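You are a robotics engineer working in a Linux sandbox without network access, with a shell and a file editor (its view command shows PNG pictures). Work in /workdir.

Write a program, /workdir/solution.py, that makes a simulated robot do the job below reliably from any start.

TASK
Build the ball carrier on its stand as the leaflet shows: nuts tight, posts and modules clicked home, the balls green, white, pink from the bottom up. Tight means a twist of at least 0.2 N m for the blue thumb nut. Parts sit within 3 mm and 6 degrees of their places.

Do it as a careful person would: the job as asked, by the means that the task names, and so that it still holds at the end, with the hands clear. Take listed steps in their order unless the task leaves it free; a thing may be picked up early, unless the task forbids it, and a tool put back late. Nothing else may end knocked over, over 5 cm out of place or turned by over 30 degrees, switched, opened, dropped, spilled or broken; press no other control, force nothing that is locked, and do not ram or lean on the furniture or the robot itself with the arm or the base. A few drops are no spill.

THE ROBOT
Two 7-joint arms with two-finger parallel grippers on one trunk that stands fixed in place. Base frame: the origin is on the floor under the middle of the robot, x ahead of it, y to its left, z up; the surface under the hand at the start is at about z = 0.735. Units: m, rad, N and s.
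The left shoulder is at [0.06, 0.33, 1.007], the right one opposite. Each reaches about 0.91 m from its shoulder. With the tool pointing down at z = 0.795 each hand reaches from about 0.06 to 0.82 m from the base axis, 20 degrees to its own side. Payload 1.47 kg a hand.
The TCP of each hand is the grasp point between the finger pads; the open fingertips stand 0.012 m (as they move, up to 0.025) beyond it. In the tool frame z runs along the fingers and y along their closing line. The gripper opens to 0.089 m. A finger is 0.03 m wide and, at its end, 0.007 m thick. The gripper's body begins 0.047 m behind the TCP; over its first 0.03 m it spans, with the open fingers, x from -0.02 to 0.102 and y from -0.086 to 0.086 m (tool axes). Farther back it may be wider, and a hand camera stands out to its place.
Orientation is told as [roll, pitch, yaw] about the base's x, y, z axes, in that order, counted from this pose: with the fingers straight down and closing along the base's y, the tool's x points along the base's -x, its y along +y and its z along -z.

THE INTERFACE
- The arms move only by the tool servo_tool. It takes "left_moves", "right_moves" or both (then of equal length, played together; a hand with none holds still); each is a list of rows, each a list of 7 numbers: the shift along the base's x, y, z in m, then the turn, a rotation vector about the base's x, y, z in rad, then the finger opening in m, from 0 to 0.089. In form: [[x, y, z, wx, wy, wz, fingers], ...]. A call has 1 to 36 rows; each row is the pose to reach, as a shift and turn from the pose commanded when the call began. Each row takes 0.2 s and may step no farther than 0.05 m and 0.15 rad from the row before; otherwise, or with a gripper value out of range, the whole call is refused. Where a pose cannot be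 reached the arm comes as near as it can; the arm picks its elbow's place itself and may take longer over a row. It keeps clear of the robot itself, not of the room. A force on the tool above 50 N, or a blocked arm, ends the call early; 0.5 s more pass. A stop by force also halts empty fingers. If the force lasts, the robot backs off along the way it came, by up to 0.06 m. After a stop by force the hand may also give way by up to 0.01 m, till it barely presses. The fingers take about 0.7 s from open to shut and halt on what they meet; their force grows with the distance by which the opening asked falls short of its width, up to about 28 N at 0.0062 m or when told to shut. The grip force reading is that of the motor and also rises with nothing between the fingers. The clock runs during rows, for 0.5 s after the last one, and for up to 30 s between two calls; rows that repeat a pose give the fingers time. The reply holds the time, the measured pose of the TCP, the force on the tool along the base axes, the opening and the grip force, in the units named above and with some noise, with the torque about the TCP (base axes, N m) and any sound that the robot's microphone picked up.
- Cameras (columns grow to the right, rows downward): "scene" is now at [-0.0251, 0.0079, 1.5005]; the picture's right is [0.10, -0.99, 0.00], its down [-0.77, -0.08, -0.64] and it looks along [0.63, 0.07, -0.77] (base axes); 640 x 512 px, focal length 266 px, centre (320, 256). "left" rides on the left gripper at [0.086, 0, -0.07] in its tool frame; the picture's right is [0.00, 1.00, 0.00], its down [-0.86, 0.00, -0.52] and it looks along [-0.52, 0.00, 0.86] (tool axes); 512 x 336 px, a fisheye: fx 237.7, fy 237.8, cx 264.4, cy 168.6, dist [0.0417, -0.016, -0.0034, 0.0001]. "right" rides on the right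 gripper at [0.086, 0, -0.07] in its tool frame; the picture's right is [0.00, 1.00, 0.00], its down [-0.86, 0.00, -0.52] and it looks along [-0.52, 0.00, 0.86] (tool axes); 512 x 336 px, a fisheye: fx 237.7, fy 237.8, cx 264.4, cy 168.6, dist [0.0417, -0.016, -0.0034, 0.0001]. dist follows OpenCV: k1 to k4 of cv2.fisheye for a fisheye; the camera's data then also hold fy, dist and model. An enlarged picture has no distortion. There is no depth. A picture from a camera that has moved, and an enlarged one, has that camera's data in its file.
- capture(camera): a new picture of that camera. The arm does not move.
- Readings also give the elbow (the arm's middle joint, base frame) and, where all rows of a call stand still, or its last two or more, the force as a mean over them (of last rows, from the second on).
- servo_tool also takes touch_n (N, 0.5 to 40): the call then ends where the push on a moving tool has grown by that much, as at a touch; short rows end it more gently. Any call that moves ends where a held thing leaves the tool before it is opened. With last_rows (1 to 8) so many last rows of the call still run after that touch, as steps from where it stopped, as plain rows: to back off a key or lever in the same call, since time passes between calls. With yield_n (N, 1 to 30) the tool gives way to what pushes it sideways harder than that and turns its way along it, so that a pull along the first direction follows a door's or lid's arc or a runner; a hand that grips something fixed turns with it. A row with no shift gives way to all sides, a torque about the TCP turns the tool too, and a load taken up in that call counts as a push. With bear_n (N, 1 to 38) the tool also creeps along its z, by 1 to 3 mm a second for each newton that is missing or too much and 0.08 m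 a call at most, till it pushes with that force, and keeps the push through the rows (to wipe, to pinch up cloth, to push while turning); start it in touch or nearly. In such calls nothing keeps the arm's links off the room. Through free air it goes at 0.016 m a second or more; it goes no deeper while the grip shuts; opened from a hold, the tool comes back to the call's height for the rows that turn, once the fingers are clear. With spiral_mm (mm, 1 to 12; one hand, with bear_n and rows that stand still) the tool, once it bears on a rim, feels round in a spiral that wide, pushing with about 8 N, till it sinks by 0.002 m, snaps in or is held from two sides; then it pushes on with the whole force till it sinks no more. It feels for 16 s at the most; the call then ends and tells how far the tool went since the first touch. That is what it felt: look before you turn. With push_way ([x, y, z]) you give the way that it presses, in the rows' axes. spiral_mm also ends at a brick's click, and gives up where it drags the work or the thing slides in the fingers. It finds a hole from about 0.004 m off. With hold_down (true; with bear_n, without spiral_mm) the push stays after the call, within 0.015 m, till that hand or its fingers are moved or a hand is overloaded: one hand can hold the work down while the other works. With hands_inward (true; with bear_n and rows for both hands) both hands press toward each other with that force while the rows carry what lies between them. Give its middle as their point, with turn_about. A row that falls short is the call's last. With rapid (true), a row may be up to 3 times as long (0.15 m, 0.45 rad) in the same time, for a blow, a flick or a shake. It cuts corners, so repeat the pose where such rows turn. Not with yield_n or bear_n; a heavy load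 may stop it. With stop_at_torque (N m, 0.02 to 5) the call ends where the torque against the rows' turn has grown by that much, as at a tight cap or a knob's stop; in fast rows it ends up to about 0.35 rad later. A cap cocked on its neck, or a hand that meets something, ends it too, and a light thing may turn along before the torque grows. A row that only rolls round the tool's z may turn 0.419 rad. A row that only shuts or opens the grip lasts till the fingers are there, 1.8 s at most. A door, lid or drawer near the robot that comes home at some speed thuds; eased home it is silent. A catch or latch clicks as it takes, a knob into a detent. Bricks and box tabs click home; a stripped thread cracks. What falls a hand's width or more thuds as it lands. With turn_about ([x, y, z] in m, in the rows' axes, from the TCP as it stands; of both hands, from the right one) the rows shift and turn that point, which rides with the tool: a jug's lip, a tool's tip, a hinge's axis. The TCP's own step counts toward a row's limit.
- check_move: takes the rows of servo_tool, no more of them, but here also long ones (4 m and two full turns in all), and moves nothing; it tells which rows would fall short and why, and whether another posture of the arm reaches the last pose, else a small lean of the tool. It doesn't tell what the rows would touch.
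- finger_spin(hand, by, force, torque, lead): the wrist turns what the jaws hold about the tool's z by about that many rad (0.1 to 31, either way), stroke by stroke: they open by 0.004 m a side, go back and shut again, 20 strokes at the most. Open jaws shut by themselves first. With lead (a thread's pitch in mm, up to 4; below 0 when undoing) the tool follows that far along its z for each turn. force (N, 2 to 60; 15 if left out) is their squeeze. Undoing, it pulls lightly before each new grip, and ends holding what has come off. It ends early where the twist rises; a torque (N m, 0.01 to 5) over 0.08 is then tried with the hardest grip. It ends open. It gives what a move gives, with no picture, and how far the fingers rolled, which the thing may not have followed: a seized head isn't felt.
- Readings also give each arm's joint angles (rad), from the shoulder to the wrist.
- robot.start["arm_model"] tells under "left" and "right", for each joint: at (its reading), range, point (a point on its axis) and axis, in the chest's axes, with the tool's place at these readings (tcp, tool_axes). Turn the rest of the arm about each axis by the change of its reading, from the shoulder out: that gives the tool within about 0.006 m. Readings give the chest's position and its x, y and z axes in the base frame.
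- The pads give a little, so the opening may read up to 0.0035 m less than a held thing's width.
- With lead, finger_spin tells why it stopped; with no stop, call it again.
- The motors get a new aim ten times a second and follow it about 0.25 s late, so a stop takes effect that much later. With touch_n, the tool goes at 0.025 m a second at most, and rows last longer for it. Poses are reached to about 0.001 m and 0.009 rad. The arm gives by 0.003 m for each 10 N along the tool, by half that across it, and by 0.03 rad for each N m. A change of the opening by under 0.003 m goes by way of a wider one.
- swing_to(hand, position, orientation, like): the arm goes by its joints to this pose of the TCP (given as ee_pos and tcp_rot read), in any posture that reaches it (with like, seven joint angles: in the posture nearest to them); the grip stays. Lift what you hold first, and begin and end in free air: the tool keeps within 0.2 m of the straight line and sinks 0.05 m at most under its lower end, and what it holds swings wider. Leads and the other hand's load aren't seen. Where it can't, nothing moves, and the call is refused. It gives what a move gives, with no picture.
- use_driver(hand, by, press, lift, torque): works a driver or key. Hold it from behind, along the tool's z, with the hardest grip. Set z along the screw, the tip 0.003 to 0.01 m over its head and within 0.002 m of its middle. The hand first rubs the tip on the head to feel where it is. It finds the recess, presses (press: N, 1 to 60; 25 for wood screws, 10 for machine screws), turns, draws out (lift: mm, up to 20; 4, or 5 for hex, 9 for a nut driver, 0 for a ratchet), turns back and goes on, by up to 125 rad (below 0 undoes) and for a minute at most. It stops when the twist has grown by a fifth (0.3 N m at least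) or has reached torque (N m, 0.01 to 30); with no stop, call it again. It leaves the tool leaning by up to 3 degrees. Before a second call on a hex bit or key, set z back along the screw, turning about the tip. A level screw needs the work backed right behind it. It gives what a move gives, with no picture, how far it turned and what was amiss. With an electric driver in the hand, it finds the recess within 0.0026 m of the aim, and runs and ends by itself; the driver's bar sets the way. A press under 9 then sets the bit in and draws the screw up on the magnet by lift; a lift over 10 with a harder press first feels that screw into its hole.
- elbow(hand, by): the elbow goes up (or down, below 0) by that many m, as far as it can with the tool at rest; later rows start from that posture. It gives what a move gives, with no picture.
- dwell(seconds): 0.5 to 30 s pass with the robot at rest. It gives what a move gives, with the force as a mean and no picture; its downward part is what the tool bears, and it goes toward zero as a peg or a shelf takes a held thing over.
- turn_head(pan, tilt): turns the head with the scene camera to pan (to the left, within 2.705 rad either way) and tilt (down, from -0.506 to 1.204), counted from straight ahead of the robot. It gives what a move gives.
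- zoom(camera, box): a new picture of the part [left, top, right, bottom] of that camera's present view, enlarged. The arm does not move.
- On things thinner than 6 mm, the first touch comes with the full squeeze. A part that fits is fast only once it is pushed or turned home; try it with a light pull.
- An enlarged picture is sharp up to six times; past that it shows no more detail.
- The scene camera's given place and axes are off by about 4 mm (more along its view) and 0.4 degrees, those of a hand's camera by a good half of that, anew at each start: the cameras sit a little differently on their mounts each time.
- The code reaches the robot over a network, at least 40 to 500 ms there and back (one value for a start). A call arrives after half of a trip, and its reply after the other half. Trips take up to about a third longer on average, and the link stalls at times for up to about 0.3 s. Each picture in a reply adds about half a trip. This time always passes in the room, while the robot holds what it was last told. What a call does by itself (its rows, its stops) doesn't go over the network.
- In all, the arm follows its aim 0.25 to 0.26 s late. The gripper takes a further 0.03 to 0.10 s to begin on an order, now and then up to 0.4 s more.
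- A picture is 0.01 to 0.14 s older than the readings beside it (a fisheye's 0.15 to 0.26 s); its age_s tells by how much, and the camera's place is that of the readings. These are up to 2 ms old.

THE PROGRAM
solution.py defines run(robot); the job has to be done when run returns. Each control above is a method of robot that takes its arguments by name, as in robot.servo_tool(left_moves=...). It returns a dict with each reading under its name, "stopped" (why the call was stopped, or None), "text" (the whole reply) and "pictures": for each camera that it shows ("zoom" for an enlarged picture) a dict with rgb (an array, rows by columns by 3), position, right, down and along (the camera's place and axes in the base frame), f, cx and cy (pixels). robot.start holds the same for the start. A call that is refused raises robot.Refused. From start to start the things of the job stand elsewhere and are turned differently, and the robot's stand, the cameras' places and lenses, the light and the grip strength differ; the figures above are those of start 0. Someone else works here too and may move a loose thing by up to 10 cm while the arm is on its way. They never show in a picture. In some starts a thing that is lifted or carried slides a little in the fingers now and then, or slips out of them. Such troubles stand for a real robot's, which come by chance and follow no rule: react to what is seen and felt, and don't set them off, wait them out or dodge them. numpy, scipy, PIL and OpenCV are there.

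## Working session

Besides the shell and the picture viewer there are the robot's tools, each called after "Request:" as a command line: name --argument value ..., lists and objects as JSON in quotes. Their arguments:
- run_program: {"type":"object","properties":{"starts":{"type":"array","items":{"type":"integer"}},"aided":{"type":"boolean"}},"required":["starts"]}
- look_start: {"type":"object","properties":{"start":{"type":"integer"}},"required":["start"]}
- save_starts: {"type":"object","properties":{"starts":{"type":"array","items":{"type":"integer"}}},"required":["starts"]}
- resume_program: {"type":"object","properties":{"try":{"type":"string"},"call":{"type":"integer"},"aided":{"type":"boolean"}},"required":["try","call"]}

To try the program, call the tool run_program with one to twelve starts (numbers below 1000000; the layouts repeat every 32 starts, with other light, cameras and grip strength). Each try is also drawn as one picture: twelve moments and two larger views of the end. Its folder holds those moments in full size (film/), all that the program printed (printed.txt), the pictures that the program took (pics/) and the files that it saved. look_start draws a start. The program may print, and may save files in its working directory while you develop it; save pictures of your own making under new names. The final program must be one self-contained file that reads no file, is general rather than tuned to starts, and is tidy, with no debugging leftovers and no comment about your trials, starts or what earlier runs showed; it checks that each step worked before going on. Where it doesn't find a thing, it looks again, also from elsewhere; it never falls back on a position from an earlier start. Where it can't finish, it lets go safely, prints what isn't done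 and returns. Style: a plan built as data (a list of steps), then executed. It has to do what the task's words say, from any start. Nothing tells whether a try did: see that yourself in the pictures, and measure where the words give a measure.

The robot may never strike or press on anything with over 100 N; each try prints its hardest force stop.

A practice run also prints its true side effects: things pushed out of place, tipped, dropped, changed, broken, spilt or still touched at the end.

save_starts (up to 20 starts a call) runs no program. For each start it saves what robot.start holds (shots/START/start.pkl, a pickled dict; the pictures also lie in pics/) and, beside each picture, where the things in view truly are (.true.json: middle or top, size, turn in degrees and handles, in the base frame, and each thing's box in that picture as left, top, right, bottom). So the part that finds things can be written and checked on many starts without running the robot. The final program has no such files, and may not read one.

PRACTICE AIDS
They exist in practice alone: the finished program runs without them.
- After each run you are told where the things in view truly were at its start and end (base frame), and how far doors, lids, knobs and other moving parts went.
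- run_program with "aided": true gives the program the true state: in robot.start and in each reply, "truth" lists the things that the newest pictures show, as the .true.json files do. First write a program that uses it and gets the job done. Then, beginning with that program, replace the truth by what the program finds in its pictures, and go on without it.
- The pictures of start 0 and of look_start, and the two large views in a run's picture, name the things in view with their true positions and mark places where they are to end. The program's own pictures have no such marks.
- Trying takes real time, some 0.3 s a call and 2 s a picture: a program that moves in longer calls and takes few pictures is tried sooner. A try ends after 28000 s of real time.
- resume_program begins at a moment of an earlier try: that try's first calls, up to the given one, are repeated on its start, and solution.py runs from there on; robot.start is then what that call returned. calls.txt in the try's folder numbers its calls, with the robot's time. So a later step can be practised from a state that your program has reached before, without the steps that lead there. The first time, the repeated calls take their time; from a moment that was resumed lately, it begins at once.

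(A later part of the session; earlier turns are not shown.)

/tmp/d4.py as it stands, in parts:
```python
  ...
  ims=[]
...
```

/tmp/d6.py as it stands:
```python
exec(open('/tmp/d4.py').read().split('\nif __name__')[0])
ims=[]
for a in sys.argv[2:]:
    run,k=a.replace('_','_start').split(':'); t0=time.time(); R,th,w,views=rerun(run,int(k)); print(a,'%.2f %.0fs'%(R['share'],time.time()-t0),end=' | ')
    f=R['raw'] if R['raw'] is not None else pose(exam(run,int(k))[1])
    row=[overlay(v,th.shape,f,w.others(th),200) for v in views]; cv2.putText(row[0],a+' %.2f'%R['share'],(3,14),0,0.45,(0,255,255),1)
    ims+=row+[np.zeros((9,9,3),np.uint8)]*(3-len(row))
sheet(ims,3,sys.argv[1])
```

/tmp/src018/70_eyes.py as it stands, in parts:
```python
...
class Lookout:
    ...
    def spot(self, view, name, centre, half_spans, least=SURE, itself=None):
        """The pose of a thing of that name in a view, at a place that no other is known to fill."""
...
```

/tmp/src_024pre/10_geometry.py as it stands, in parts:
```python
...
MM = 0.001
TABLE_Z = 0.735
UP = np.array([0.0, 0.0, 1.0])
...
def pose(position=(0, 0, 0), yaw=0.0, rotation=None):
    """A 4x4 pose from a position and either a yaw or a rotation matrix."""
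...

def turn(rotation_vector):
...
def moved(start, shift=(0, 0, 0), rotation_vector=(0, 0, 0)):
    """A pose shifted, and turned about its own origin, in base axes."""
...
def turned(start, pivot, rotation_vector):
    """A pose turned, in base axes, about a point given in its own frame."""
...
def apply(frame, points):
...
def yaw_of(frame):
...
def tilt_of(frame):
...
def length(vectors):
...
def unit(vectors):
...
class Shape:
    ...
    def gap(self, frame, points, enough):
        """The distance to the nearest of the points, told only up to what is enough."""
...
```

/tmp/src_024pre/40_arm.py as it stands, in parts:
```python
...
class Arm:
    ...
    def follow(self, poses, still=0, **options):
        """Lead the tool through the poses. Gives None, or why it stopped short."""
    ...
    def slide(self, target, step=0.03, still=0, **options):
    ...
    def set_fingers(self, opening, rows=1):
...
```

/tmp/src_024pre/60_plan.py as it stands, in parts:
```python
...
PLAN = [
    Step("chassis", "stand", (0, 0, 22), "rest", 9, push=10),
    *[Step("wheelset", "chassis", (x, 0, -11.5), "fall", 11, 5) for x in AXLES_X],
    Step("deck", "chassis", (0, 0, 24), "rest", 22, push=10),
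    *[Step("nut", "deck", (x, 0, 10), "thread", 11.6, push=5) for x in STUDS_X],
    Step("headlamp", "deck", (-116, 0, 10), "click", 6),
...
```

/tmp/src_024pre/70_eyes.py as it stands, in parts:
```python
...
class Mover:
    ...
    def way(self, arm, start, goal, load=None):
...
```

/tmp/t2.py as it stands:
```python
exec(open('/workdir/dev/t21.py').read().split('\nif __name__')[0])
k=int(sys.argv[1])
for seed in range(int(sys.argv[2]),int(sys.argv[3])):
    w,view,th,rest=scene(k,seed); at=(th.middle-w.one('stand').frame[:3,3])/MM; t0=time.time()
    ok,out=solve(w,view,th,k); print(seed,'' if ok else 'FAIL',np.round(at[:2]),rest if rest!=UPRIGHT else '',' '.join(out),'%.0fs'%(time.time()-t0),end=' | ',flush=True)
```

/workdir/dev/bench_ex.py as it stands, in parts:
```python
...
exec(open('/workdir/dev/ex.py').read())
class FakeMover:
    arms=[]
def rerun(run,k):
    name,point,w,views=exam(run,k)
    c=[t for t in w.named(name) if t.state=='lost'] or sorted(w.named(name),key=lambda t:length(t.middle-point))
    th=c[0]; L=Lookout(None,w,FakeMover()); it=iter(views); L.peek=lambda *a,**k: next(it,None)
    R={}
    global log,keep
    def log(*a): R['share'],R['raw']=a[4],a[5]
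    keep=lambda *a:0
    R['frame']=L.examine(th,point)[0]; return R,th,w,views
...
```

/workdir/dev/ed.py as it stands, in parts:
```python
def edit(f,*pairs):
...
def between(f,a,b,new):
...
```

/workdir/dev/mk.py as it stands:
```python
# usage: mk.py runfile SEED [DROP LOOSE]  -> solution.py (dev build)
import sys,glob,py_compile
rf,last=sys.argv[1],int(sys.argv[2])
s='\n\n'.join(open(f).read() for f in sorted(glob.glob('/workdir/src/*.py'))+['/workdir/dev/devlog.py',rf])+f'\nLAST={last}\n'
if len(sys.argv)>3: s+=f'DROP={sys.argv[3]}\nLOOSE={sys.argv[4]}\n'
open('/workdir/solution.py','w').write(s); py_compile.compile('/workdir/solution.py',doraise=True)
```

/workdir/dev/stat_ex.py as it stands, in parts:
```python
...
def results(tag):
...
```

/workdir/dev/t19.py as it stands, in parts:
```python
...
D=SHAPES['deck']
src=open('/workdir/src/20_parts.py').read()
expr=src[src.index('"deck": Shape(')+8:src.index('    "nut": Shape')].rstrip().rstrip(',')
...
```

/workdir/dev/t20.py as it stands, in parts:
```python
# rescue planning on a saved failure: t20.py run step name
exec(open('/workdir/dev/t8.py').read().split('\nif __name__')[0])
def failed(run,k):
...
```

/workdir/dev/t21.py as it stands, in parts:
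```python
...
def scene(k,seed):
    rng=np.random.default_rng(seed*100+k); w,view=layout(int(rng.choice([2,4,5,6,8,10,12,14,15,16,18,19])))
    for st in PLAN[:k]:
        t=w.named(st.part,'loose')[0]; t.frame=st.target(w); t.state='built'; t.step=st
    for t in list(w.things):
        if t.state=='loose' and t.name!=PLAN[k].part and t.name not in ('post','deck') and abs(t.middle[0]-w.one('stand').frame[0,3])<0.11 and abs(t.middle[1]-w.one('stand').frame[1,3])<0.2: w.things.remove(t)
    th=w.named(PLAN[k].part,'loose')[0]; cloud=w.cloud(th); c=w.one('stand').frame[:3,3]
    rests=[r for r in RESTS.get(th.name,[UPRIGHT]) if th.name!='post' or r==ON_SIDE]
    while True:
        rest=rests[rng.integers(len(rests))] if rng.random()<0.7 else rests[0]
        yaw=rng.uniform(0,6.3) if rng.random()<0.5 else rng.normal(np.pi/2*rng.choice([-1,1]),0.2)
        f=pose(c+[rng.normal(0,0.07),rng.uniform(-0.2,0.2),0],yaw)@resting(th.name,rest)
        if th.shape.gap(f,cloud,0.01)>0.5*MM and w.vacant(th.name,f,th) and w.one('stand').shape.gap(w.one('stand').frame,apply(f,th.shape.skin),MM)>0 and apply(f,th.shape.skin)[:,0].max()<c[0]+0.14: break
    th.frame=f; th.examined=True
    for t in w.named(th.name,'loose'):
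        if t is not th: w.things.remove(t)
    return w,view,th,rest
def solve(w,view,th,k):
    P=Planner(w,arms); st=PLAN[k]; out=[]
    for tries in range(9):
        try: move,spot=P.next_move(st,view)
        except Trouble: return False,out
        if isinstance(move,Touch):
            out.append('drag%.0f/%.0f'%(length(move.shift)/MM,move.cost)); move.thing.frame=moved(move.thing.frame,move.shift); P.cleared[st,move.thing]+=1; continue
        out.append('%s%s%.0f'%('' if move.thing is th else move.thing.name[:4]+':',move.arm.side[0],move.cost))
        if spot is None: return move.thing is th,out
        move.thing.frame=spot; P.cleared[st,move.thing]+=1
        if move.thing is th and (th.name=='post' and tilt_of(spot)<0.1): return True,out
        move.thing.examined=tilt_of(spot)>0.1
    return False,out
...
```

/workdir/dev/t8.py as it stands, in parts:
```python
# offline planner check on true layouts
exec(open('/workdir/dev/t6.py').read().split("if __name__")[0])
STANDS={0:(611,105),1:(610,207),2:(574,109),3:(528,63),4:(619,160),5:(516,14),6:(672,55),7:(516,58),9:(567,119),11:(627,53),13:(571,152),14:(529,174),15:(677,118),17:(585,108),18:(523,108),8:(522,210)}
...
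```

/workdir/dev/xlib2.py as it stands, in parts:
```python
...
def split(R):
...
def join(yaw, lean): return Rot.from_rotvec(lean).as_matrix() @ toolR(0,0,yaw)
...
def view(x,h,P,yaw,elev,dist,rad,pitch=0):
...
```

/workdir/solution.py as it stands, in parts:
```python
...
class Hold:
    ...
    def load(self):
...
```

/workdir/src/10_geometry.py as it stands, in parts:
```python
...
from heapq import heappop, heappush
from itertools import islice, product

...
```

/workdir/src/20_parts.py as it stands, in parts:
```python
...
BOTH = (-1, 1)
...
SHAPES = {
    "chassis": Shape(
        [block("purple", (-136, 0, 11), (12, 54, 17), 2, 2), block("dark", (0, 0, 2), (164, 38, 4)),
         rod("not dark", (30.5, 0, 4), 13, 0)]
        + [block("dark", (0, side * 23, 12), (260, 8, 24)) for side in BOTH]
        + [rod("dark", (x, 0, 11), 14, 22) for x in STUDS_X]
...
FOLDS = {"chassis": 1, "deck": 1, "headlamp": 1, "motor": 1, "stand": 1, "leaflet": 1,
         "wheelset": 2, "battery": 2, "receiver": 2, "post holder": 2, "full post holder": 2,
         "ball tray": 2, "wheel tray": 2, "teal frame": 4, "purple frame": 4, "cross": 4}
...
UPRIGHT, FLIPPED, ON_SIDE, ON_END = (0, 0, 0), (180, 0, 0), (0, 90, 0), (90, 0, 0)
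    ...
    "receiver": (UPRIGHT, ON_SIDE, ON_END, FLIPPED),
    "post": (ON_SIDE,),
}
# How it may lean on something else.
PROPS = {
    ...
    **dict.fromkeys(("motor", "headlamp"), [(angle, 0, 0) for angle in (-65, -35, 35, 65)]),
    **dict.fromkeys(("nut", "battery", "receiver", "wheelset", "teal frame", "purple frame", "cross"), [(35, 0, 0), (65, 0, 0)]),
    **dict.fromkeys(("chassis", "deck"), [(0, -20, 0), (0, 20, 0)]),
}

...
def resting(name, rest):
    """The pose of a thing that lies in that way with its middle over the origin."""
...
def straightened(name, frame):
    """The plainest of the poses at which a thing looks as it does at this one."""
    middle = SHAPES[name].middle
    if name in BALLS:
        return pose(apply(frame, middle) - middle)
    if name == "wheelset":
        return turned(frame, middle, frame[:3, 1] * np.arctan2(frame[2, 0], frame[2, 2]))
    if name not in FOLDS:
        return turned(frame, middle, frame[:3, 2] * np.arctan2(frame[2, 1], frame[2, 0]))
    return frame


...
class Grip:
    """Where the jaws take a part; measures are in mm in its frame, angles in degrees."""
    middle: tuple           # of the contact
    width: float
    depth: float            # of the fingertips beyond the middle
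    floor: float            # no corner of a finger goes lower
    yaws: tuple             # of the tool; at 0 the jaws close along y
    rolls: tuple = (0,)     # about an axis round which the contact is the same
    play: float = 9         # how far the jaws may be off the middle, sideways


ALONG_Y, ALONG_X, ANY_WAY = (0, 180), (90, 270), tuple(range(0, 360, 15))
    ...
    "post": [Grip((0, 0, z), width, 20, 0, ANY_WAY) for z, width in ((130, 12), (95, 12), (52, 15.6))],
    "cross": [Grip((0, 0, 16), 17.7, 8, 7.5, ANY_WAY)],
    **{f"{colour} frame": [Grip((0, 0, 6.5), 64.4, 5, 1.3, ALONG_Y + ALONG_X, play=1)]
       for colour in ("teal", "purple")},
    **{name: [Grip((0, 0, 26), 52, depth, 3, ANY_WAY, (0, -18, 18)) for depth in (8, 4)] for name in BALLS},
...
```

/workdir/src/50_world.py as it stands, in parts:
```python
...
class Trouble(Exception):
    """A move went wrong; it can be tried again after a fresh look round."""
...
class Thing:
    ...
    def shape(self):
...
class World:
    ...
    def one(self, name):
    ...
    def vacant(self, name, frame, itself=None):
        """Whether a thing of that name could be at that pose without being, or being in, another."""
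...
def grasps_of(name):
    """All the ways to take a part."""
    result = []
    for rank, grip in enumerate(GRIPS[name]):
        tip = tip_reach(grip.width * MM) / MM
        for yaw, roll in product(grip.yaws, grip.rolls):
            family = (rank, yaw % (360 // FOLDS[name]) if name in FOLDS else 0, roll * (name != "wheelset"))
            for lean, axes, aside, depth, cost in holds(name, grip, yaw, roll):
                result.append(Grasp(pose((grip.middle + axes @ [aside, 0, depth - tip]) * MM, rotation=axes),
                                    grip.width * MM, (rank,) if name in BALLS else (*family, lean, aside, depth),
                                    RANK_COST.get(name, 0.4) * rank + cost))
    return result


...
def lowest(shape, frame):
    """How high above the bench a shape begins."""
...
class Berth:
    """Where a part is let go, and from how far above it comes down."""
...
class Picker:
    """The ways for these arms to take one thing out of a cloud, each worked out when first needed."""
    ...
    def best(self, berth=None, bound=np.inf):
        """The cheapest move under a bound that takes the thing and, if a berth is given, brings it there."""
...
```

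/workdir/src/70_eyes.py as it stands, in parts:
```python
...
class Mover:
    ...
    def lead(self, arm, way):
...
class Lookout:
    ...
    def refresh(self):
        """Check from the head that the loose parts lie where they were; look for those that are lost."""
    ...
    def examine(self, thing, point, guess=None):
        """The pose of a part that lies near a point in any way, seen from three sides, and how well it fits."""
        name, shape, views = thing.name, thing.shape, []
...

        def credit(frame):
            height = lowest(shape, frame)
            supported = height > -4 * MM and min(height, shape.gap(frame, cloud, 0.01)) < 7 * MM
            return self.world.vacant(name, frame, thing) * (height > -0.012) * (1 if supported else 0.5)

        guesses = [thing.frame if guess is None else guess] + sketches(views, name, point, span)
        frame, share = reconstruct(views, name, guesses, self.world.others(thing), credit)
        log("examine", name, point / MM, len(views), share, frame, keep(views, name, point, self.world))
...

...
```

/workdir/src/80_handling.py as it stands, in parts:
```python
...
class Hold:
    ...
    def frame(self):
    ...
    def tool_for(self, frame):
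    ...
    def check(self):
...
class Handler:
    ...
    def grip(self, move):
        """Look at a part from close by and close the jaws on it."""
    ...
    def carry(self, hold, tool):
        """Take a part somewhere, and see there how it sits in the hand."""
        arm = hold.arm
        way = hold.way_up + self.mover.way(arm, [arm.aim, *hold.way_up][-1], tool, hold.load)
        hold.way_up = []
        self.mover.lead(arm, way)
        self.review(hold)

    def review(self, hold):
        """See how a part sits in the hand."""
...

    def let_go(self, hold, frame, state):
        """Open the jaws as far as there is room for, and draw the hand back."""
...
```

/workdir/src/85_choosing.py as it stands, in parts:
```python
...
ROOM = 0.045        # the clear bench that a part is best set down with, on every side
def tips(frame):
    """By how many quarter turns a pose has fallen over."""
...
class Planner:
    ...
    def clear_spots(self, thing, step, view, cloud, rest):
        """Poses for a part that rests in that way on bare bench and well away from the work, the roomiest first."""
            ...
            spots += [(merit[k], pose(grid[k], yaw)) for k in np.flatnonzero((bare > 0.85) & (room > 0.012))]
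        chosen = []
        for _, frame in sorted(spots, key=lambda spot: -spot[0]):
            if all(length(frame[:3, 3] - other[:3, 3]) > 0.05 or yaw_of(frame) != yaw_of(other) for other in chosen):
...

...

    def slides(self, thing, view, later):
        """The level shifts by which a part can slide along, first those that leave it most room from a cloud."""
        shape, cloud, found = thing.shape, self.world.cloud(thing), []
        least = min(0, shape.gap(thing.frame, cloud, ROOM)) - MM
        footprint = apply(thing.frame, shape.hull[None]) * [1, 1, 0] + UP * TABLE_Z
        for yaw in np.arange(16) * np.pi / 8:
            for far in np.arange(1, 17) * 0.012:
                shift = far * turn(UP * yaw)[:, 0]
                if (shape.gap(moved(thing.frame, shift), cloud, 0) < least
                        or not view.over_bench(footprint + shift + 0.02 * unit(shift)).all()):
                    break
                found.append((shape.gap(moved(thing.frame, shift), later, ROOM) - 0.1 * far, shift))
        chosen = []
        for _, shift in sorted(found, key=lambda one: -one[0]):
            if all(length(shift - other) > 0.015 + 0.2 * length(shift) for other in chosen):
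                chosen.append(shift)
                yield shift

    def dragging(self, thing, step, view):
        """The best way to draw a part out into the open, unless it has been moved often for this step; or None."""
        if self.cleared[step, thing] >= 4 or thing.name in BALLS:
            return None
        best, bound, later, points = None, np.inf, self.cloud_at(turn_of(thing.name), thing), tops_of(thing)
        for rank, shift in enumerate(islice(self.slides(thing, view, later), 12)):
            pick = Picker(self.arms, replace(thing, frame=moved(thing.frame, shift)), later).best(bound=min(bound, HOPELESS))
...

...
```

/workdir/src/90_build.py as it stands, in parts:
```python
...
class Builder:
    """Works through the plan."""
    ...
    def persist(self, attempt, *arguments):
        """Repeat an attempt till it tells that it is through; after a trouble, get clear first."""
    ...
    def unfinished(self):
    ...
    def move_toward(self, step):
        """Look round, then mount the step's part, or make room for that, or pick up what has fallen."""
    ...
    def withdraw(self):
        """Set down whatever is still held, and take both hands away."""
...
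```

```bash
cd /workdir; cat > /tmp/e9.py <<'EOF'
exec(open('/workdir/dev/ed.py').read())
edit('80_handling.py',('''        way = hold.way_up + self.mover.way(arm, [arm.aim, *hold.way_up][-1], tool, hold.load)
        hold.way_up = []
        self.mover.lead(arm, way)
''','''        way = self.mover.way(arm, [arm.aim, *hold.way_up][-1], tool, hold.load)
        if hold.way_up and hold.thing.examined:
            self.free(hold)
        way, hold.way_up = hold.way_up + way, []
        self.mover.lead(arm, way)
'''),('''    def review(self, hold):''','''    def free(self, hold):
        """Lift a fallen part gently, and let it be if it is caught on something."""
        arm, start = hold.arm, hold.arm.aim
        if arm.follow(hold.way_up, touch_n=10) and hold.gripped:
            arm.shunned.append(start)
            arm.slide(start, 0.005, touch_n=4)
            self.let_go(hold, hold.frame, "lost")
            raise Trouble(f"the {hold.thing.name} is caught on something")
        hold.way_up = []
        hold.check()

    def review(self, hold):'''))
s=open('/workdir/dev/t8.py').read()
print(s[s.index('if __name__'):])
EOF
python /tmp/e9.py; export OMP_NUM_THREADS=1; python dev/t8.py 4,15,6 > /tmp/o1 2>&1 & python dev/t8.py 2,8,19; wait; cat /tmp/o1
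```

```text
if __name__")[0])
STANDS={0:(611,105),1:(610,207),2:(574,109),3:(528,63),4:(619,160),5:(516,14),6:(672,55),7:(516,58),9:(567,119),11:(627,53),13:(571,152),14:(529,174),15:(677,118),17:(585,108),18:(523,108),8:(522,210)}
class FakeArm(Arm):
    def __init__(s,side): s.side=side; s.sign=1 if side=='left' else -1; s.shoulder=np.array([0.06,s.sign*0.33,1.007]); s.shunned=[]
class FakeView:
    def __init__(s,c): s.c=c
    def shows(s,p): return np.ones(p.shape[:-1],bool)
    def over_bench(s,p): return s.sample(0,p,0)>0
    def sample(s,col,p,b): return ((p[...,0]>s.c[0]-0.265)&(p[...,1]>s.c[1]-0.44)).astype(float)
def layout(k):
    fs=sorted(glob.glob('/workdir/runs/0[12]*_start%d/world00.pkl'%k)+glob.glob('/workdir/runs/0[2-9]*_start%d/world00.pkl'%(k+32)))
    if fs and fs[-1]>'/workdir/runs/017':
        w=World(); w.things+=[Thing(*t) for t in pickle.load(open(fs[-1],'rb'))]
        return w,FakeView(w.one('stand').frame[:3,3])
    w=World(); c=np.array([*STANDS[k],735])*MM
    for n,d,yaw in (('stand',(0,0),-90),('post holder',(58,-300),90),('ball tray',(-10,-300),90),('wheel tray',(33,274),90),('gear',(-77,505),0),('leaflet',(148,10),0),('leaflet',(148,800),0)):
        w.things.append(Thing(n,pose(c+np.array([*d,0])*MM,np.radians(yaw)),'fixed'))
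    for x in (-69,-23,23,69): w.things.append(Thing('post',w.one('post holder').frame@pose([x*MM,0,0.015])))
    for n,ts in truth(k).items():
        for t in ts:
            if n not in SHAPES: continue
            yaw=np.radians(t['yaw']); p=np.array(t['centre'])-turn(UP*yaw)@SHAPES[n].middle; p[2]=max(0.735,p[2]) if n=='wheelset' or 'ball' in n else 0.735
            w.things.append(Thing(n,pose(p,yaw)))
    return w,FakeView(c)
def log(*a): pass
if __name__=='__main__':
  arms=[FakeArm('left'),FakeArm('right')]
  for k in map(int,sys.argv[1].split(',')):
    w,view=layout(k); out=[]; T0=time.time(); P=Planner(w,arms)
    for st in PLAN:
        t0=time.time()
        for tries in range(8):
            try: move,spot=P.next_move(st,view)
            except Trouble as e: out.append('%s:NONE'%st.part); move=None; break
            if spot is None: break
            out.append('<%s %s%d/%.1f to %d,%d>'%(move.thing.name,move.arm.side[0],round(np.degrees(np.arcsin((move.thing.frame@move.pick.tool)[2,0]))),move.cost,*(spot[:2,3]*1e3))); move.thing.frame=spot
        th=move.thing if move else w.named(st.part,'loose')[0]
        if move:
            a=move.arm; berth=st.berth(w)
            s=moved(th.frame@move.pick.tool,UP*LIFT); g=moved(berth.frame@move.place.tool,UP*berth.hover)
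            r=route(a,s,g,None,move.pick.width,w.cloud(th),(th.shape,inverse(move.pick.tool)))
            if move.cost>1.5 or not r: out.append('%s:%s%d/%.1f%s'%(st.part[:6],a.side[0],round(np.degrees(np.arcsin((move.thing.frame@move.pick.tool)[2,0]))),move.cost,'' if r else ' NOROUTE'))
        th.frame=st.target(w); th.state='built'; th.step=st
        if time.time()-t0>10: out.append('[%s %.0fs]'%(st.part[:4],time.time()-t0))
    print(k,' '.join(out),'%.0fs'%(time.time()-T0),flush=True)

2 <wheelset l0/0.0 to 372,281> <nut r0/9.3 to 372,61> <receiver r0/0.0 to 472,-258> headla:r20/4.0 [gree 10s] [whit 11s] 66s
8 <wheelset l0/0.0 to 384,219> <deck l0/0.1 to 324,639> <nut l0/0.0 to 424,-20> <purple frame l0/0.0 to 384,59> 55s
19 <nut l0/0.0 to 372,-111> <purple frame l0/0.4 to 372,188> 46s
4 <wheelset l0/0.0 to 502,-148> <deck l0/0.0 to 502,131> wheels:l0/1.8 <motor r10/0.9 to 422,-142> <pink ball l-10/1.0 to 482,-48> <receiver l-40/22.5 to 422,31> post:l10/2.1 post:l-20/4.2 post:r-20/4.3 post:r10/1.5 <white ball r28/4.7 to 462,51> [whit 15s] 75s
15 <wheelset l0/0.0 to 452,-161> <battery l0/0.2 to 592,-101> wheels:l0/1.7 <nut l20/3.1 to 512,18> receiv:r-10/2.5 post:r-30/8.4 [post 16s] post:r20/5.2 post:r-20/4.4 post:r10/2.1 <green ball r0/0.0 to 492,-41> <white ball r0/0.0 to 492,-61> <pink ball r19/2.2 to 512,-21> 88s
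6 <wheelset l0/0.0 to 473,490> <deck l0/0.0 to 653,490> <headlamp l10/2.7 to 553,34> wheels:l0/1.8 wheels:l10/1.9 post:r20/5.4 post:r20/4.4 post:r10/2.5 green :r0/2.8 white :r0/2.1 pink b:r10/2.6 58s
```

```bash
cd /workdir; python dev/mk.py dev/r1.py 5 0.6 0; echo "STOP=2" >> solution.py; (export OMP_NUM_THREADS=1; cat > /tmp/sel.py <<'EOF'
import pickle,glob
o={}
for f in glob.glob('/tmp/ex_a_*.pkl'): o.update(pickle.load(open(f,'rb')))
pickle.dump([k for k,r in o.items() if r['raw'] is not None],open('/tmp/positives.pkl','wb'))
EOF
python /tmp/sel.py; sed -i 's|        if len(sys.argv)>4 and not re.search.*|        if len(sys.argv)>4 and (run,k) not in pickle.load(open(sys.argv[4],"rb")): continue|' dev/bench_ex.py; nohup python dev/bench_ex.py b 0 2 /tmp/positives.pkl >/tmp/b0.log 2>&1 & nohup python dev/bench_ex.py b 1 2 /tmp/positives.pkl >/tmp/b1.log 2>&1 &)
```

```text
(no output)
```

Request:
run_program --starts '[35]'

```text
start 35: the program ran to its end; ended at 1421 s after 405 calls; force stops 0; side effects: none; picture: runs/026_start35/film.png
truly, at the start (base frame, m): cart chassis middle [0.426, 0.212, 0.758], turned -95.0 degrees; wheelset middle [0.548, 0.484, 0.763], turned -76.0 degrees; wheelset middle [0.521, 0.194, 0.763], turned 33.0 degrees; cart deck middle [0.428, -0.1, 0.743], turned -92.0 degrees; teal rack frame middle [0.598, 0.093, 0.74], turned 88.0 degrees; purple rack frame middle [0.33, 0.271, 0.74], turned -89.0 degrees; green cargo ball middle [0.429, -0.291, 0.761], turned 163.0 degrees; white cargo ball middle [0.308, -0.121, 0.761], turned -18.0 degrees; pink cargo ball middle [0.347, -0.349, 0.761], turned -17.0 degrees; rack cross middle [0.332, 0.409, 0.747], turned 171.0 degrees; blue thumb nut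 middle [0.32, 0.122, 0.742], turned 67.0 degrees; blue thumb nut middle [0.34, 0.068, 0.742], turned -45.0 degrees; drive motor middle [0.763, -0.319, 0.752], turned 67.0 degrees; battery block middle [0.583, -0.078, 0.75], turned 32.0 degrees; receiver block middle [0.339, -0.201, 0.746], turned -70.0 degrees; headlamp middle [0.32, 0.013, 0.75], turned -135.0 degrees
truly, at the end (base frame, m): cart chassis middle [0.485, 0.092, 0.762], turned -91.0 degrees; wheelset middle [0.548, 0.484, 0.763], turned -76.0 degrees; wheelset middle [0.373, 0.119, 0.763], turned -137.0 degrees; cart deck middle [0.416, -0.102, 0.743], turned -94.0 degrees; teal rack frame middle [0.425, 0.473, 0.74], turned 93.0 degrees; purple rack frame middle [0.33, 0.271, 0.74], turned -89.0 degrees; green cargo ball middle [0.429, -0.291, 0.761], turned 163.0 degrees; white cargo ball middle [0.324, -0.069, 0.761], turned -49.0 degrees; pink cargo ball middle [0.347, -0.349, 0.761], turned -17.0 degrees; rack cross middle [0.332, 0.409, 0.747], turned 171.0 degrees; blue thumb nut middle [0.319, 0.121, 0.742], turned 67.0 degrees; blue thumb nut middle [0.334, 0.052, 0.742], turned -33.0 degrees; drive motor middle [0.763, -0.319, 0.752], turned 67.0 degrees; battery block middle [0.303, 0.193, 0.75], turned 90.0 degrees; receiver block middle [0.325, -0.188, 0.746], turned -161.0 degrees; headlamp middle [0.32, 0.013, 0.75], turned -135.0 degrees
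test drop wheelset; test drop battery; test drop teal frame; test drop teal frame; test drop chassis; test drop chassis; test drop receiver; stopped at 0 test drop
calls 405 real 1254 clicks 0 unheard 0
```

```bash
cd /workdir; grep -E "MOVE|DRAG|DROP|TROUBLE|examine|dragged|moved" runs/026_start35/log.txt | sed 's/np.float64//g' | cut -c1-170
```

```text
40 t95 MOVE wheelset left 0 0.00 [518.9 194.5 0.3 y33.0] to [302.6 -48.9 0.3 y90.0] (0, 90, 0, 0, (0.0), (5.5))
46 t110 DROP wheelset 16 [382.1 76.7 55.4 y64.6 t0.1,0.0]
47 t115 TROUBLE test drop
53 t122 moved nut [339.6 68.5 -0.0 y0.2] [332.8 53.4 -0.0 y0.0]
61 t147 examine wheelset (438.71 63.83 750.00) 3 0.84 [391.0 71.8 10.0 y-125.6 t-30.8,26.2] exam001
69 t189 examine wheelset (403.29 85.75 762.80) 3 0.86 [390.0 70.3 11.3 y54.4 t-35.0,28.9] exam002
69 t189 DRAG deck left 0.00 [425.9 -98.7 -0.0 y-92.0] [425.9 -99.0 34.5 y180.0 t180.0,-0.0] (-12.00 0.00 0.00)
73 t226 dragged (-12.00 0.00 0.00) (-10.30 -1.33 0.02) (1.00 -0.70 3.90)
86 t258 examine deck (394.60 -142.06 750.00) 3 0.92 [416.3 -103.4 0.6 y-94.4 t0.1,0.0] exam003
94 t308 examine deck (416.36 -103.37 743.14) 3 0.86 [416.3 -103.6 0.6 y-94.4 t0.0,-0.6] exam004
94 t308 MOVE battery right 0 0.00 [580.7 -77.0 -0.0 y31.9] to [302.6 191.1 -0.0 y90.0] (0, 0, 0, 0, (0.0), (10.0))
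99 t347 DROP battery 13 [445.3 -31.5 30.0 y51.7 t-0.1,-0.1]
100 t352 TROUBLE test drop
116 t385 examine battery (462.25 -30.29 750.00) 3 0.85 [459.4 -31.6 8.7 y50.6 t1.1,14.7] exam005
116 t385 MOVE battery right -9 0.58 [459.4 -31.6 8.7 y50.6 t1.1,14.7] to [302.6 191.1 -0.0 y90.0] (0, 0, 0, 0, (0.0), (10.0))
143 t470 examine battery (303.42 193.24 750.00) 3 0.98 [302.5 193.9 0.4 y89.7 t-0.6,-0.3] exam006
143 t470 MOVE teal frame left 0 0.48 [595.8 94.1 -0.0 y-2.1] to [322.6 531.1 -0.0 y0.0] (0, 0, 0, 0, (0.0), (5.0))
148 t497 DROP teal frame 7 [608.5 140.7 30.1 y-2.1 t-0.0,-0.1]
149 t500 TROUBLE test drop
163 t533 examine teal frame (618.13 143.24 750.00) 3 0.88 [606.9 131.1 0.8 y177.8 t0.1,-1.1] exam007
163 t533 MOVE teal frame left 0 0.48 [606.7 131.1 0.0 y177.8] to [322.6 531.1 -0.0 y0.0] (0, 0, 0, 0, (0.0), (5.0))
169 t562 DROP teal frame 31 [343.5 510.0 30.3 y-0.1]
170 t570 TROUBLE test drop
184 t596 examine teal frame (332.83 484.42 750.00) 3 0.89 [351.9 509.3 10.9 y-179.7 t-179.8,-0.8] exam008
184 t596 DRAG teal frame left 0.26 [351.9 509.3 10.9 y-179.7 t-179.8,-0.8] [330.3 487.4 35.4 y60.0 t90.0,155.9] (0.00 144.00 0.00)
200 t658 examine teal frame (403.42 449.13 750.00) 3 0.91 [424.1 473.6 1.0 y92.6 t-0.1,0.0] exam009
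200 t658 MOVE chassis left 0 2.03 [424.5 207.0 -0.0 y-94.9] to None (0, 0, 0, 0, (0.0), (10.0))
205 t688 DROP chassis 4 [449.5 230.7 2.9 y-94.6 t-0.0,-0.2]
206 t690 TROUBLE test drop
212 t700 moved wheelset [402.0 85.0 0.3 y52.7] [419.8 107.8 0.3 y43.4]
223 t731 examine chassis (438.72 199.12 750.00) 3 0.53 [449.3 226.2 0.7 y-97.1 t0.1,-1.0] exam010
230 t780 examine chassis (450.06 232.27 757.81) 3 0.65 [448.7 227.8 0.2 y-97.0 t-0.2,-1.7] exam011
230 t780 MOVE wheelset left -19 4.45 [419.8 107.8 0.3 y43.4] to [302.6 531.1 0.3 y0.0] (0, 90, 0, -20, (-0.0), (5.5))
232 t814 TROUBLE the wheelset is not where it was
246 t842 examine wheelset (185.77 531.48 750.00) 3 0.00 None exam012
255 t877 examine wheelset (419.73 107.80 762.80) 3 0.79 [422.4 111.6 4.2 y44.5 t9.5,-6.2] exam013
255 t877 MOVE wheelset left -29 8.55 [419.0 107.0 0.3 y45.4] to [302.6 -48.9 0.3 y90.0] (0, 90, 0, -30, (-0.0), (5.5))
257 t900 TROUBLE the wheelset lies otherwise than was planned for
263 t910 DRAG wheelset right 0.00 [415.2 109.5 1.2 y44.4 t1.7,1.6] [417.3 106.9 59.7 y180.0 t180.0,-0.0] (-8.49 -8.49 0.00)
268 t927 dragged (-8.49 -8.49 0.00) (-5.59 -7.81 -0.08) (1.60 -0.30 4.00)
281 t957 examine wheelset (441.66 84.42 750.00) 3 0.88 [400.9 87.6 10.9 y48.0 t-28.0,30.4] exam014
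281 t957 MOVE chassis left 0 2.17 [448.7 227.8 0.2 y-97.0 t-0.2,-1.7] to None (0, 0, 0, 0, (0.0), (10.0))
290 t1001 DROP chassis 14 [447.7 77.2 75.0 y-90.5 t-0.0,-0.1]
291 t1005 TROUBLE test drop
297 t1016 moved wheelset [414.8 99.9 0.3 y44.8] [371.0 119.4 0.3 y42.6]
305 t1037 examine chassis (465.19 90.30 750.00) 3 0.63 [264.1 37.9 24.4 y-89.5 t0.1,-56.8] exam015
312 t1084 examine chassis (244.94 43.86 771.83) 3 0.00 None exam016
321 t1124 examine chassis (429.20 84.06 805.00) 3 0.54 [243.8 -166.6 32.9 y89.0 t-1.3,-109.6] exam017
331 t1179 examine chassis (222.21 -172.07 760.13) 3 0.47 [239.3 -224.6 26.3 y89.9 t-0.2,-109.6] exam018
339 t1229 examine chassis (222.04 58.41 757.80) 3 0.30 [437.8 38.4 32.0 y-55.2 t17.0,5.8] exam019
358 t1312 MOVE white ball left 0 0.00 [307.4 -120.3 0.0 y0.2] to [322.6 -108.9 -0.0 y0.0] (0,)
376 t1349 MOVE white ball left 0 0.00 [322.6 -108.9 -0.0 y0.0] to [322.6 -68.9 -0.0 y0.0] (0,)
392 t1388 MOVE receiver left 0 0.40 [338.0 -200.2 -0.0 y109.6] to [322.6 -188.9 -0.0 y0.0] (1, 90, 0, 0, (0.0), (9.0))
398 t1407 DROP receiver 17 [323.7 -189.7 30.0 y7.4]
399 t1412 TROUBLE test drop
```

```bash
cd /workdir; cat > /tmp/e10.py <<'EOF'
exec(open('/workdir/dev/ed.py').read())
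edit('20_parts.py',('''    if name not in FOLDS:
        return turned''','''    if name.endswith("frame") and frame[2, 2] < 0:
        return turned(frame, middle, frame[:3, 0] * np.pi)
    if name not in FOLDS:
        return turned'''))
between('70_eyes.py','        def credit(frame):','        guesses = ','''        def credit(frame):
            height, foot = lowest(shape, frame), np.array([[[*apply(frame, shape.middle)[:2], TABLE_Z]]])
            if height < -0.012 or not self.view.over_bench(foot).all() or not self.world.vacant(name, frame, thing):
                return 0
            return 1 if height > -4 * MM and min(height, shape.gap(frame, cloud, 0.01)) < 7 * MM else 0.5

''')
s=open('/workdir/dev/bench_ex.py').read().replace("it=iter(views);","L.view=Bench(w); it=iter(views);").replace("class FakeMover:","""class Bench:
    def __init__(s,w): s.c=w.one('stand').frame[:3,3]
    def over_bench(s,p): return p[...,0]>s.c[0]-0.262
class FakeMover:""")
open('/workdir/dev/bench_ex.py','w').write(s)
EOF
python /tmp/e10.py; python - <<'EOF'
exec(open('/workdir/dev/stat_ex.py').read().split('\nif __name__')[0])
A,B=results('a'),results('b'); print(len(B)); out=[]
for k,b in B.items():
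    a=A[k]; sh=SHAPES[b['name']]
    d=None if b['raw'] is None else cKDTree(apply(a['raw'],sh.skin)).query(apply(b['raw'],sh.skin))[0].max()/MM
    if d is None or d>3.5 or b['share']<0.72: out.append('%s:%d %s %.2f>%.2f d%s'%(k[0].replace('_start','_'),k[1],b['name'][:4],a['share'],b['share'],d and round(d)))
print(' | '.join(out))
EOF
pgrep -f bench_ex
```

```text
101
020_18:4 whit 0.50>0.69 d0.0 | 020_18:7 whit 0.50>0.71 d0.0 | 020_18:9 whit 0.47>0.67 d0.0 | 020_18:11 whit 0.49>0.70 d0.0 | 020_18:15 whit 0.47>0.71 d0.0 | 022_48:1 chas 0.65>0.65 d0 | 022_48:2 chas 0.64>0.66 d0 | 023_34:1 chas 0.53>0.54 d0 | 023_34:7 head 0.59>0.65 d0 | 023_34:21 moto 0.44>0.78 d13 | 023_36:1 deck 0.65>0.68 d0 | 023_36:3 chas 0.68>0.70 d0.0 | 023_38:2 deck 0.64>0.68 d0 | 023_46:2 deck 0.53>0.87 d8 | 023_46:21 moto 0.91>0.60 d0.0 | 023_46:23 moto 0.41>0.37 d119 | 023_46:28 moto 0.55>0.57 d151 | 023_46:33 moto 0.44>0.57 d46 | 023_46:34 moto 0.49>0.29 d133 | 023_46:45 moto 0.49>0.46 d122 | 023_46:47 moto 0.53>0.36 d46 | 023_46:61 post 0.60>0.44 d20 | 023_46:62 post 0.83>0.75 d296 | 023_46:63 post 0.76>0.50 d89 | 023_47:4 batt 0.65>0.70 d0.0
12662
12663
```

```bash
cd /workdir; export OMP_NUM_THREADS=1; python /tmp/d6.py /tmp/m1.png 026_35:15 026_35:17 & python /tmp/d6.py /tmp/m2.png 026_35:10 026_35:11; wait; python -c "
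import cv2,numpy as np
cv2.imwrite('/tmp/m.png',np.hstack([cv2.imread('/tmp/m1.png'),cv2.imread('/tmp/m2.png')]))"
```

```text
026_35:15 0.41 58s | 026_35:17 0.28 51s | 026_35:10 0.53 67s | 026_35:11 0.65 62s | 
```

View /tmp/m.png

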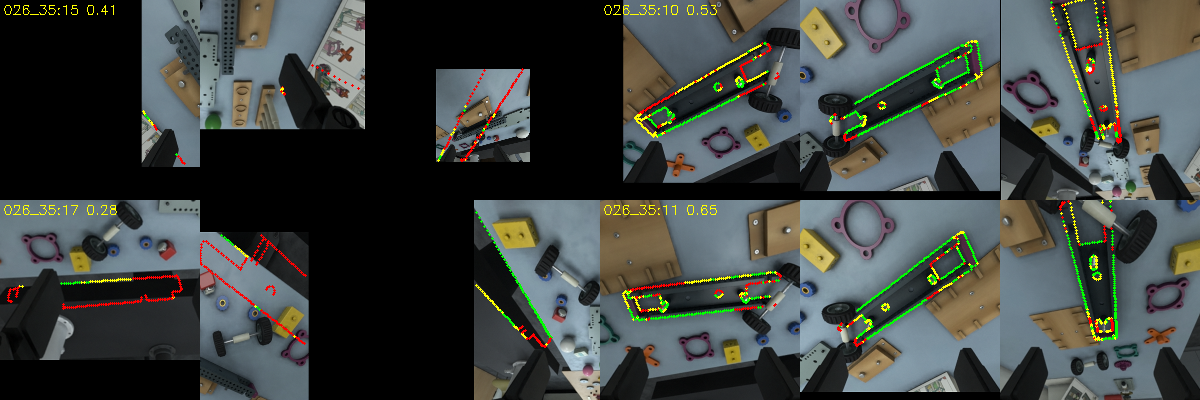

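```bash
cd /workdir; pkill -f bench_ex; cat > /tmp/e11.py <<'EOF'
exec(open('/workdir/dev/ed.py').read())
edit('20_parts.py',('''    "post": (ON_SIDE,),
''','''    "post": (ON_SIDE,),
    "cross": (UPRIGHT, (50, 0, 0), (146, 0, 0), FLIPPED),      # from the second it drops upright by itself
'''),('''"purple frame", "cross"), [(35''','''"purple frame"), [(35'''),
('''    **dict.fromkeys(("chassis", "deck"), [(0, -20, 0), (0, 20, 0)]),
''','''    "deck": [(0, -20, 0), (0, 20, 0)],
    "chassis": [(0, -20, 0), (0, 20, 0), (-90, 0, 0), (90, 0, 0)],
'''),('# How it may lean on something else.','# How it may lean on something else, or stand on edge.'))
between('85_choosing.py','    def slides(self','        chosen = []\n        for _, shift','''    def slides(self, thing, view, later):
        """The level shifts by which a part can slide along, first those that leave it most room from a cloud.

        A chassis on edge is pulled over onto its foot if there is room for that, or else only lengthwise.
        """
        shape, cloud, found = thing.shape, self.world.cloud(thing), []
        least = min(0, shape.gap(thing.frame, cloud, ROOM)) - MM
        footprint = apply(thing.frame, shape.hull[None]) * [1, 1, 0] + UP * TABLE_Z
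        on_edge = thing.name == "chassis" and tips(thing.frame) == 1

        def free(shift):
            return (shape.gap(moved(thing.frame, shift), cloud, 0) >= least
                    and view.over_bench(footprint + shift + 0.02 * unit(shift)).all())

        pull = -0.035 * unit(thing.frame[:3, 2] * [1, 1, 0])
        if on_edge and all(free(part * pull) for part in (0.5, 1, 1.5)):
            return [pull]
        for yaw in yaw_of(thing.frame) + np.arange(0, 16, 8 if on_edge else 1) * np.pi / 8:
            for shift in takewhile(free, np.arange(1, 17)[:, None] * 0.012 * turn(UP * yaw)[:, 0]):
                found.append((shape.gap(moved(thing.frame, shift), later, ROOM) - 0.1 * length(shift), shift))
''')
edit('85_choosing.py',('''                chosen.append(shift)
                yield shift
''','''                chosen.append(shift)
        return chosen[:12]
'''),('enumerate(islice(self.slides(thing, view, later), 12))','enumerate(self.slides(thing, view, later))'))
edit('10_geometry.py',('islice, product','islice, product, takewhile'))
s=open('/workdir/dev/t21.py').read().replace("if th.name!='post' or r==ON_SIDE]","if r!=(50,0,0)]").replace("        move.thing.frame=spot; P.cleared","        if move.thing.name=='cross' and 0.8<tilt_of(spot)<0.95: spot=pose([*spot[:2,3],TABLE_Z],yaw_of(spot))\n        move.thing.frame=spot; P.cleared")
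open('/workdir/dev/t21.py','w').write(s)
EOF
python /tmp/e11.py; sed -n 1,94p src/10_geometry.py | grep -n -A3 "def yaw_of\|def unit\|def tilt_of"; export OMP_NUM_THREADS=1; python /tmp/d6.py /tmp/m.png 026_35:15 026_35:17 026_35:19 & timeout 300 python /tmp/t2.py 19 0 12; wait
```

```text
61:def yaw_of(frame):
62-    return np.arctan2(frame[1, 0], frame[0, 0])
63-
64-
65:def tilt_of(frame):
66-    return np.arccos(np.clip(frame[2, 2], -1, 1))
67-
68-
--
73:def unit(vectors):
74-    return vectors / np.maximum(length(vectors), 1e-12)[..., None]
75-
76-
0 FAIL [ 85. 105.] (146, 0, 0) drag144/0 drag84/0 drag72/0 drag96/0 58s | 1  [  8. 152.]  l11 2s | 026_35:15 0.78 41s | 026_35:17 0.68 42s | 026_35:19 0.89 38s | 2 FAIL [-125.  157.] (146, 0, 0) drag84/0 drag84/0 drag60/0 drag60/0 62s | 3  [-101.  -59.]  l0 0s | 4  [-68. 175.]  l1 0s | 5  [-83.  17.]  l4 1s | 6  [ 89. -38.]  l1 0s | 7 FAIL [-150.  -13.] (180, 0, 0) drag60/0 drag60/0 drag60/0 drag72/0 142s | 8  [  84. -146.]  r12 l1 14s | 
```

View /tmp/m.png

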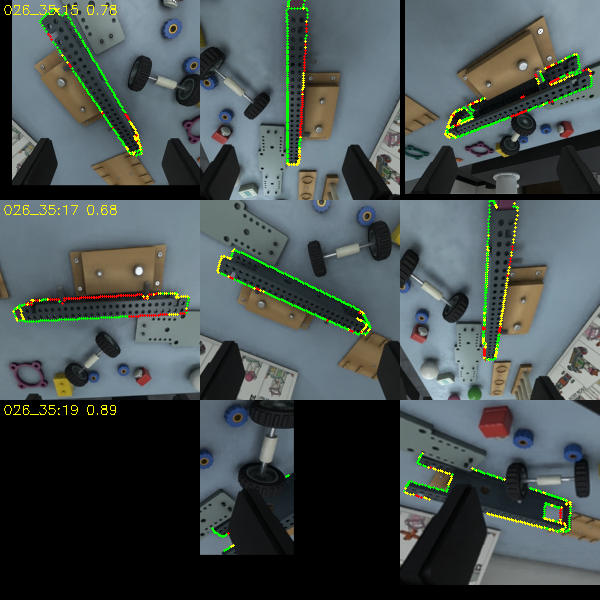

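```bash
cd /workdir; cat > /tmp/e12.py <<'EOF'
exec(open('/workdir/dev/ed.py').read())
edit('20_parts.py',('(UPRIGHT, (50, 0, 0), (146, 0, 0), FLIPPED)','(UPRIGHT, (37, -37, 0), (146, 0, 0), FLIPPED)'),
('''    "cross": [Grip((0, 0, 16), 17.7, 8, 7.5, ANY_WAY)],
''','''    "cross": [Grip((0, 0, 16), 17.7, 8, 7.5, ANY_WAY)]
    + [Grip((side * 20, side * 20, 3), 17.6, 2, 7.5, (45, 135, 225, 315)) for side in BOTH],
'''),('''    middle: tuple           # of the contact
''','''    middle: tuple           # of the contact; it goes round with the part's symmetry
'''))
edit('50_world.py',('''            family = (rank, yaw % (360 // FOLDS[name]) if name in FOLDS else 0, roll * (name != "wheelset"))
''','''            plain = yaw % (360 // FOLDS[name]) if name in FOLDS else 0
            family, middle = (rank, plain, roll * (name != "wheelset")), turn(UP * np.radians(yaw - plain)) @ grip.middle
'''),('pose((grip.middle + axes','pose((middle + axes'))
edit('85_choosing.py',('''        def free(shift):
            return (shape.gap(moved(thing.frame, shift), cloud, 0) >= least
''','''        def free(shift, cloud=cloud):
            return (shape.gap(moved(thing.frame, shift), cloud, 0) >= least
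'''),('''        if on_edge and all(free(part * pull) for part in (0.5, 1, 1.5)):
''','''        firm = self.world.cloud(*(other for other in self.world.things if other.state == "loose"))
        if on_edge and all(free(part * pull, firm) for part in (0.5, 1, 1.5)):
'''))
s=open('/workdir/dev/t21.py').read().replace("r!=(50,0,0)","r!=(37,-37,0)")
open('/workdir/dev/t21.py','w').write(s)
EOF
python /tmp/e12.py; export OMP_NUM_THREADS=1; timeout 300 python /tmp/t2.py 19 0 4 > /tmp/o1 & timeout 300 python /tmp/t2.py 19 7 14; wait; cat /tmp/o1
```

```text
7 FAIL [-150.  -13.] (180, 0, 0) drag12/0 drag12/0 drag12/0 drag12/0 22s | 8  [  84. -146.]  r12 l1 12s | 9  [-106.    1.] (146, 0, 0) r32 l0 4s | 10  [  30. -172.] (146, 0, 0) l29 l0 4s | 11  [-99. 157.]  l0 0s | 12 FAIL [  8. 175.] (180, 0, 0) drag120/0 drag12/0 drag12/0 drag12/0 17s | 13  [71. 57.]  l16 l0 11s | 0  [ 85. 105.] (146, 0, 0) l7 l23 l0 13s | 1  [  8. 152.]  l11 3s | 2  [-125.  157.] (146, 0, 0) l23 l0 3s | 3  [-101.  -59.]  l0 0s | 
```

```bash
cd /workdir; cat > dev/r_tip.py <<'EOF'
def run(robot):
    b=Builder(robot); b.persist(b.lookout.survey); w=b.world; P=b.planner; H=b.handler
    try:
      for name,rest,up,k in (('chassis',(60,0,0),0.016,0),('cross',(80,-80,0),0.003,19)):
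        th=w.one(name); b.lookout.refresh(); pk=Picker(b.mover.arms,th,w.cloud(th)); move=None
        for spot in [pose([*th.middle[:2],TABLE_Z],yaw_of(th.frame))@resting(name,rest)]+list(islice(P.clear_spots(th,PLAN[k],b.lookout.view,pk.cloud,rest),12)):
            spot=moved(spot,UP*up); move=pk.best(Berth(spot),60)
            if move: break
        if not move: print(name,'stays'); continue
        h=H.grip(move); H.carry(h,h.tool_for(moved(spot,UP*0.03))); h.arm.slide(h.tool_for(spot),0.005); h.arm.set_fingers(h.width+0.03); H.let_go(h,spot,'lost')
        def fix():
            b.lookout.refresh(); print(name,'tilt %.0f'%np.degrees(tilt_of(th.frame)),end='; ')
            if not th.astray: return True
            b.move_toward(PLAN[0] if k==0 else b.unfinished()[0])
        b.persist(fix)
    except Exception as e:
        import traceback; print(traceback.format_exc()[-300:])
    b.withdraw()
EOF
python dev/mk.py dev/r_tip.py 0
```

```text
(no output)
```

Request:
run_program --starts '[38]'

```text
start 38: the program ran to its end; ended at 578 s after 266 calls; force stops 0; side effects: none; picture: runs/027_start38/film.png
truly, at the start (base frame, m): cart chassis middle [0.587, 0.254, 0.758], turned -86.0 degrees; wheelset middle [0.775, 0.379, 0.765], turned -22.0 degrees; wheelset middle [0.737, 0.24, 0.763], turned -78.0 degrees; cart deck middle [0.576, -0.099, 0.743], turned -90.0 degrees; teal rack frame middle [0.467, 0.113, 0.74], turned -66.0 degrees; purple rack frame middle [0.459, 0.239, 0.74], turned -22.0 degrees; green cargo ball middle [0.804, -0.196, 0.761], turned 59.0 degrees; white cargo ball middle [0.581, -0.396, 0.761], turned 80.0 degrees; pink cargo ball middle [0.748, -0.108, 0.761], turned -59.0 degrees; rack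 cross middle [0.456, -0.019, 0.747], turned -20.0 degrees; blue thumb nut middle [0.427, 0.316, 0.742], turned -77.0 degrees; blue thumb nut middle [0.448, -0.242, 0.742], turned -145.0 degrees; drive motor middle [0.484, -0.325, 0.752], turned 42.0 degrees; battery block middle [0.572, -0.275, 0.75], turned 143.0 degrees; receiver block middle [0.477, -0.151, 0.746], turned -82.0 degrees; headlamp middle [0.739, 0.004, 0.75], turned -58.0 degrees
truly, at the end (base frame, m): cart chassis middle [0.673, 0.066, 0.78], turned -90.0 degrees; wheelset middle [0.775, 0.379, 0.765], turned -22.0 degrees; wheelset middle [0.553, 0.172, 0.763], turned -180.0 degrees; cart deck middle [0.472, 0.528, 0.743], turned 90.0 degrees; teal rack frame middle [0.467, 0.113, 0.74], turned -66.0 degrees; purple rack frame middle [0.459, 0.239, 0.74], turned -22.0 degrees; green cargo ball middle [0.804, -0.196, 0.761], turned 59.0 degrees; white cargo ball middle [0.581, -0.396, 0.761], turned 80.0 degrees; pink cargo ball middle [0.532, -0.07, 0.761], turned -135.0 degrees; rack cross middle [0.456, -0.019, 0.747], turned -20.0 degrees; blue thumb nut middle [0.427, 0.316, 0.742], turned -77.0 degrees; blue thumb nut middle [0.448, -0.242, 0.742], turned -145.0 degrees; drive motor middle [0.484, -0.325, 0.752], turned 42.0 degrees; battery block middle [0.572, -0.275, 0.75], turned 143.0 degrees; receiver block middle [0.477, -0.151, 0.746], turned -82.0 degrees; headlamp middle [0.554, 0.05, 0.75], turned 88.0 degrees
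chassis tilt 2; chassis tilt 0; chassis tilt 0; chassis tilt 0; chassis tilt 0; chassis tilt 0; chassis tilt 0; chassis tilt 0; chassis tilt 0; chassis tilt 0; chassis tilt 0; chassis tilt 0; chassis tilt 0; chassis tilt 0; chassis tilt 0; chassis tilt 0; andling of the above exception, another exception occurred:

Traceback (most recent call last):
  File "solution.py", line 2705, in run
    b.persist(fix)
    ~~~~~~~~~^^^^^
  File "solution.py", line 2566, in persist
    raise Trouble(str(trouble))
<run_path>.Trouble: no hand can bring the chassis
```

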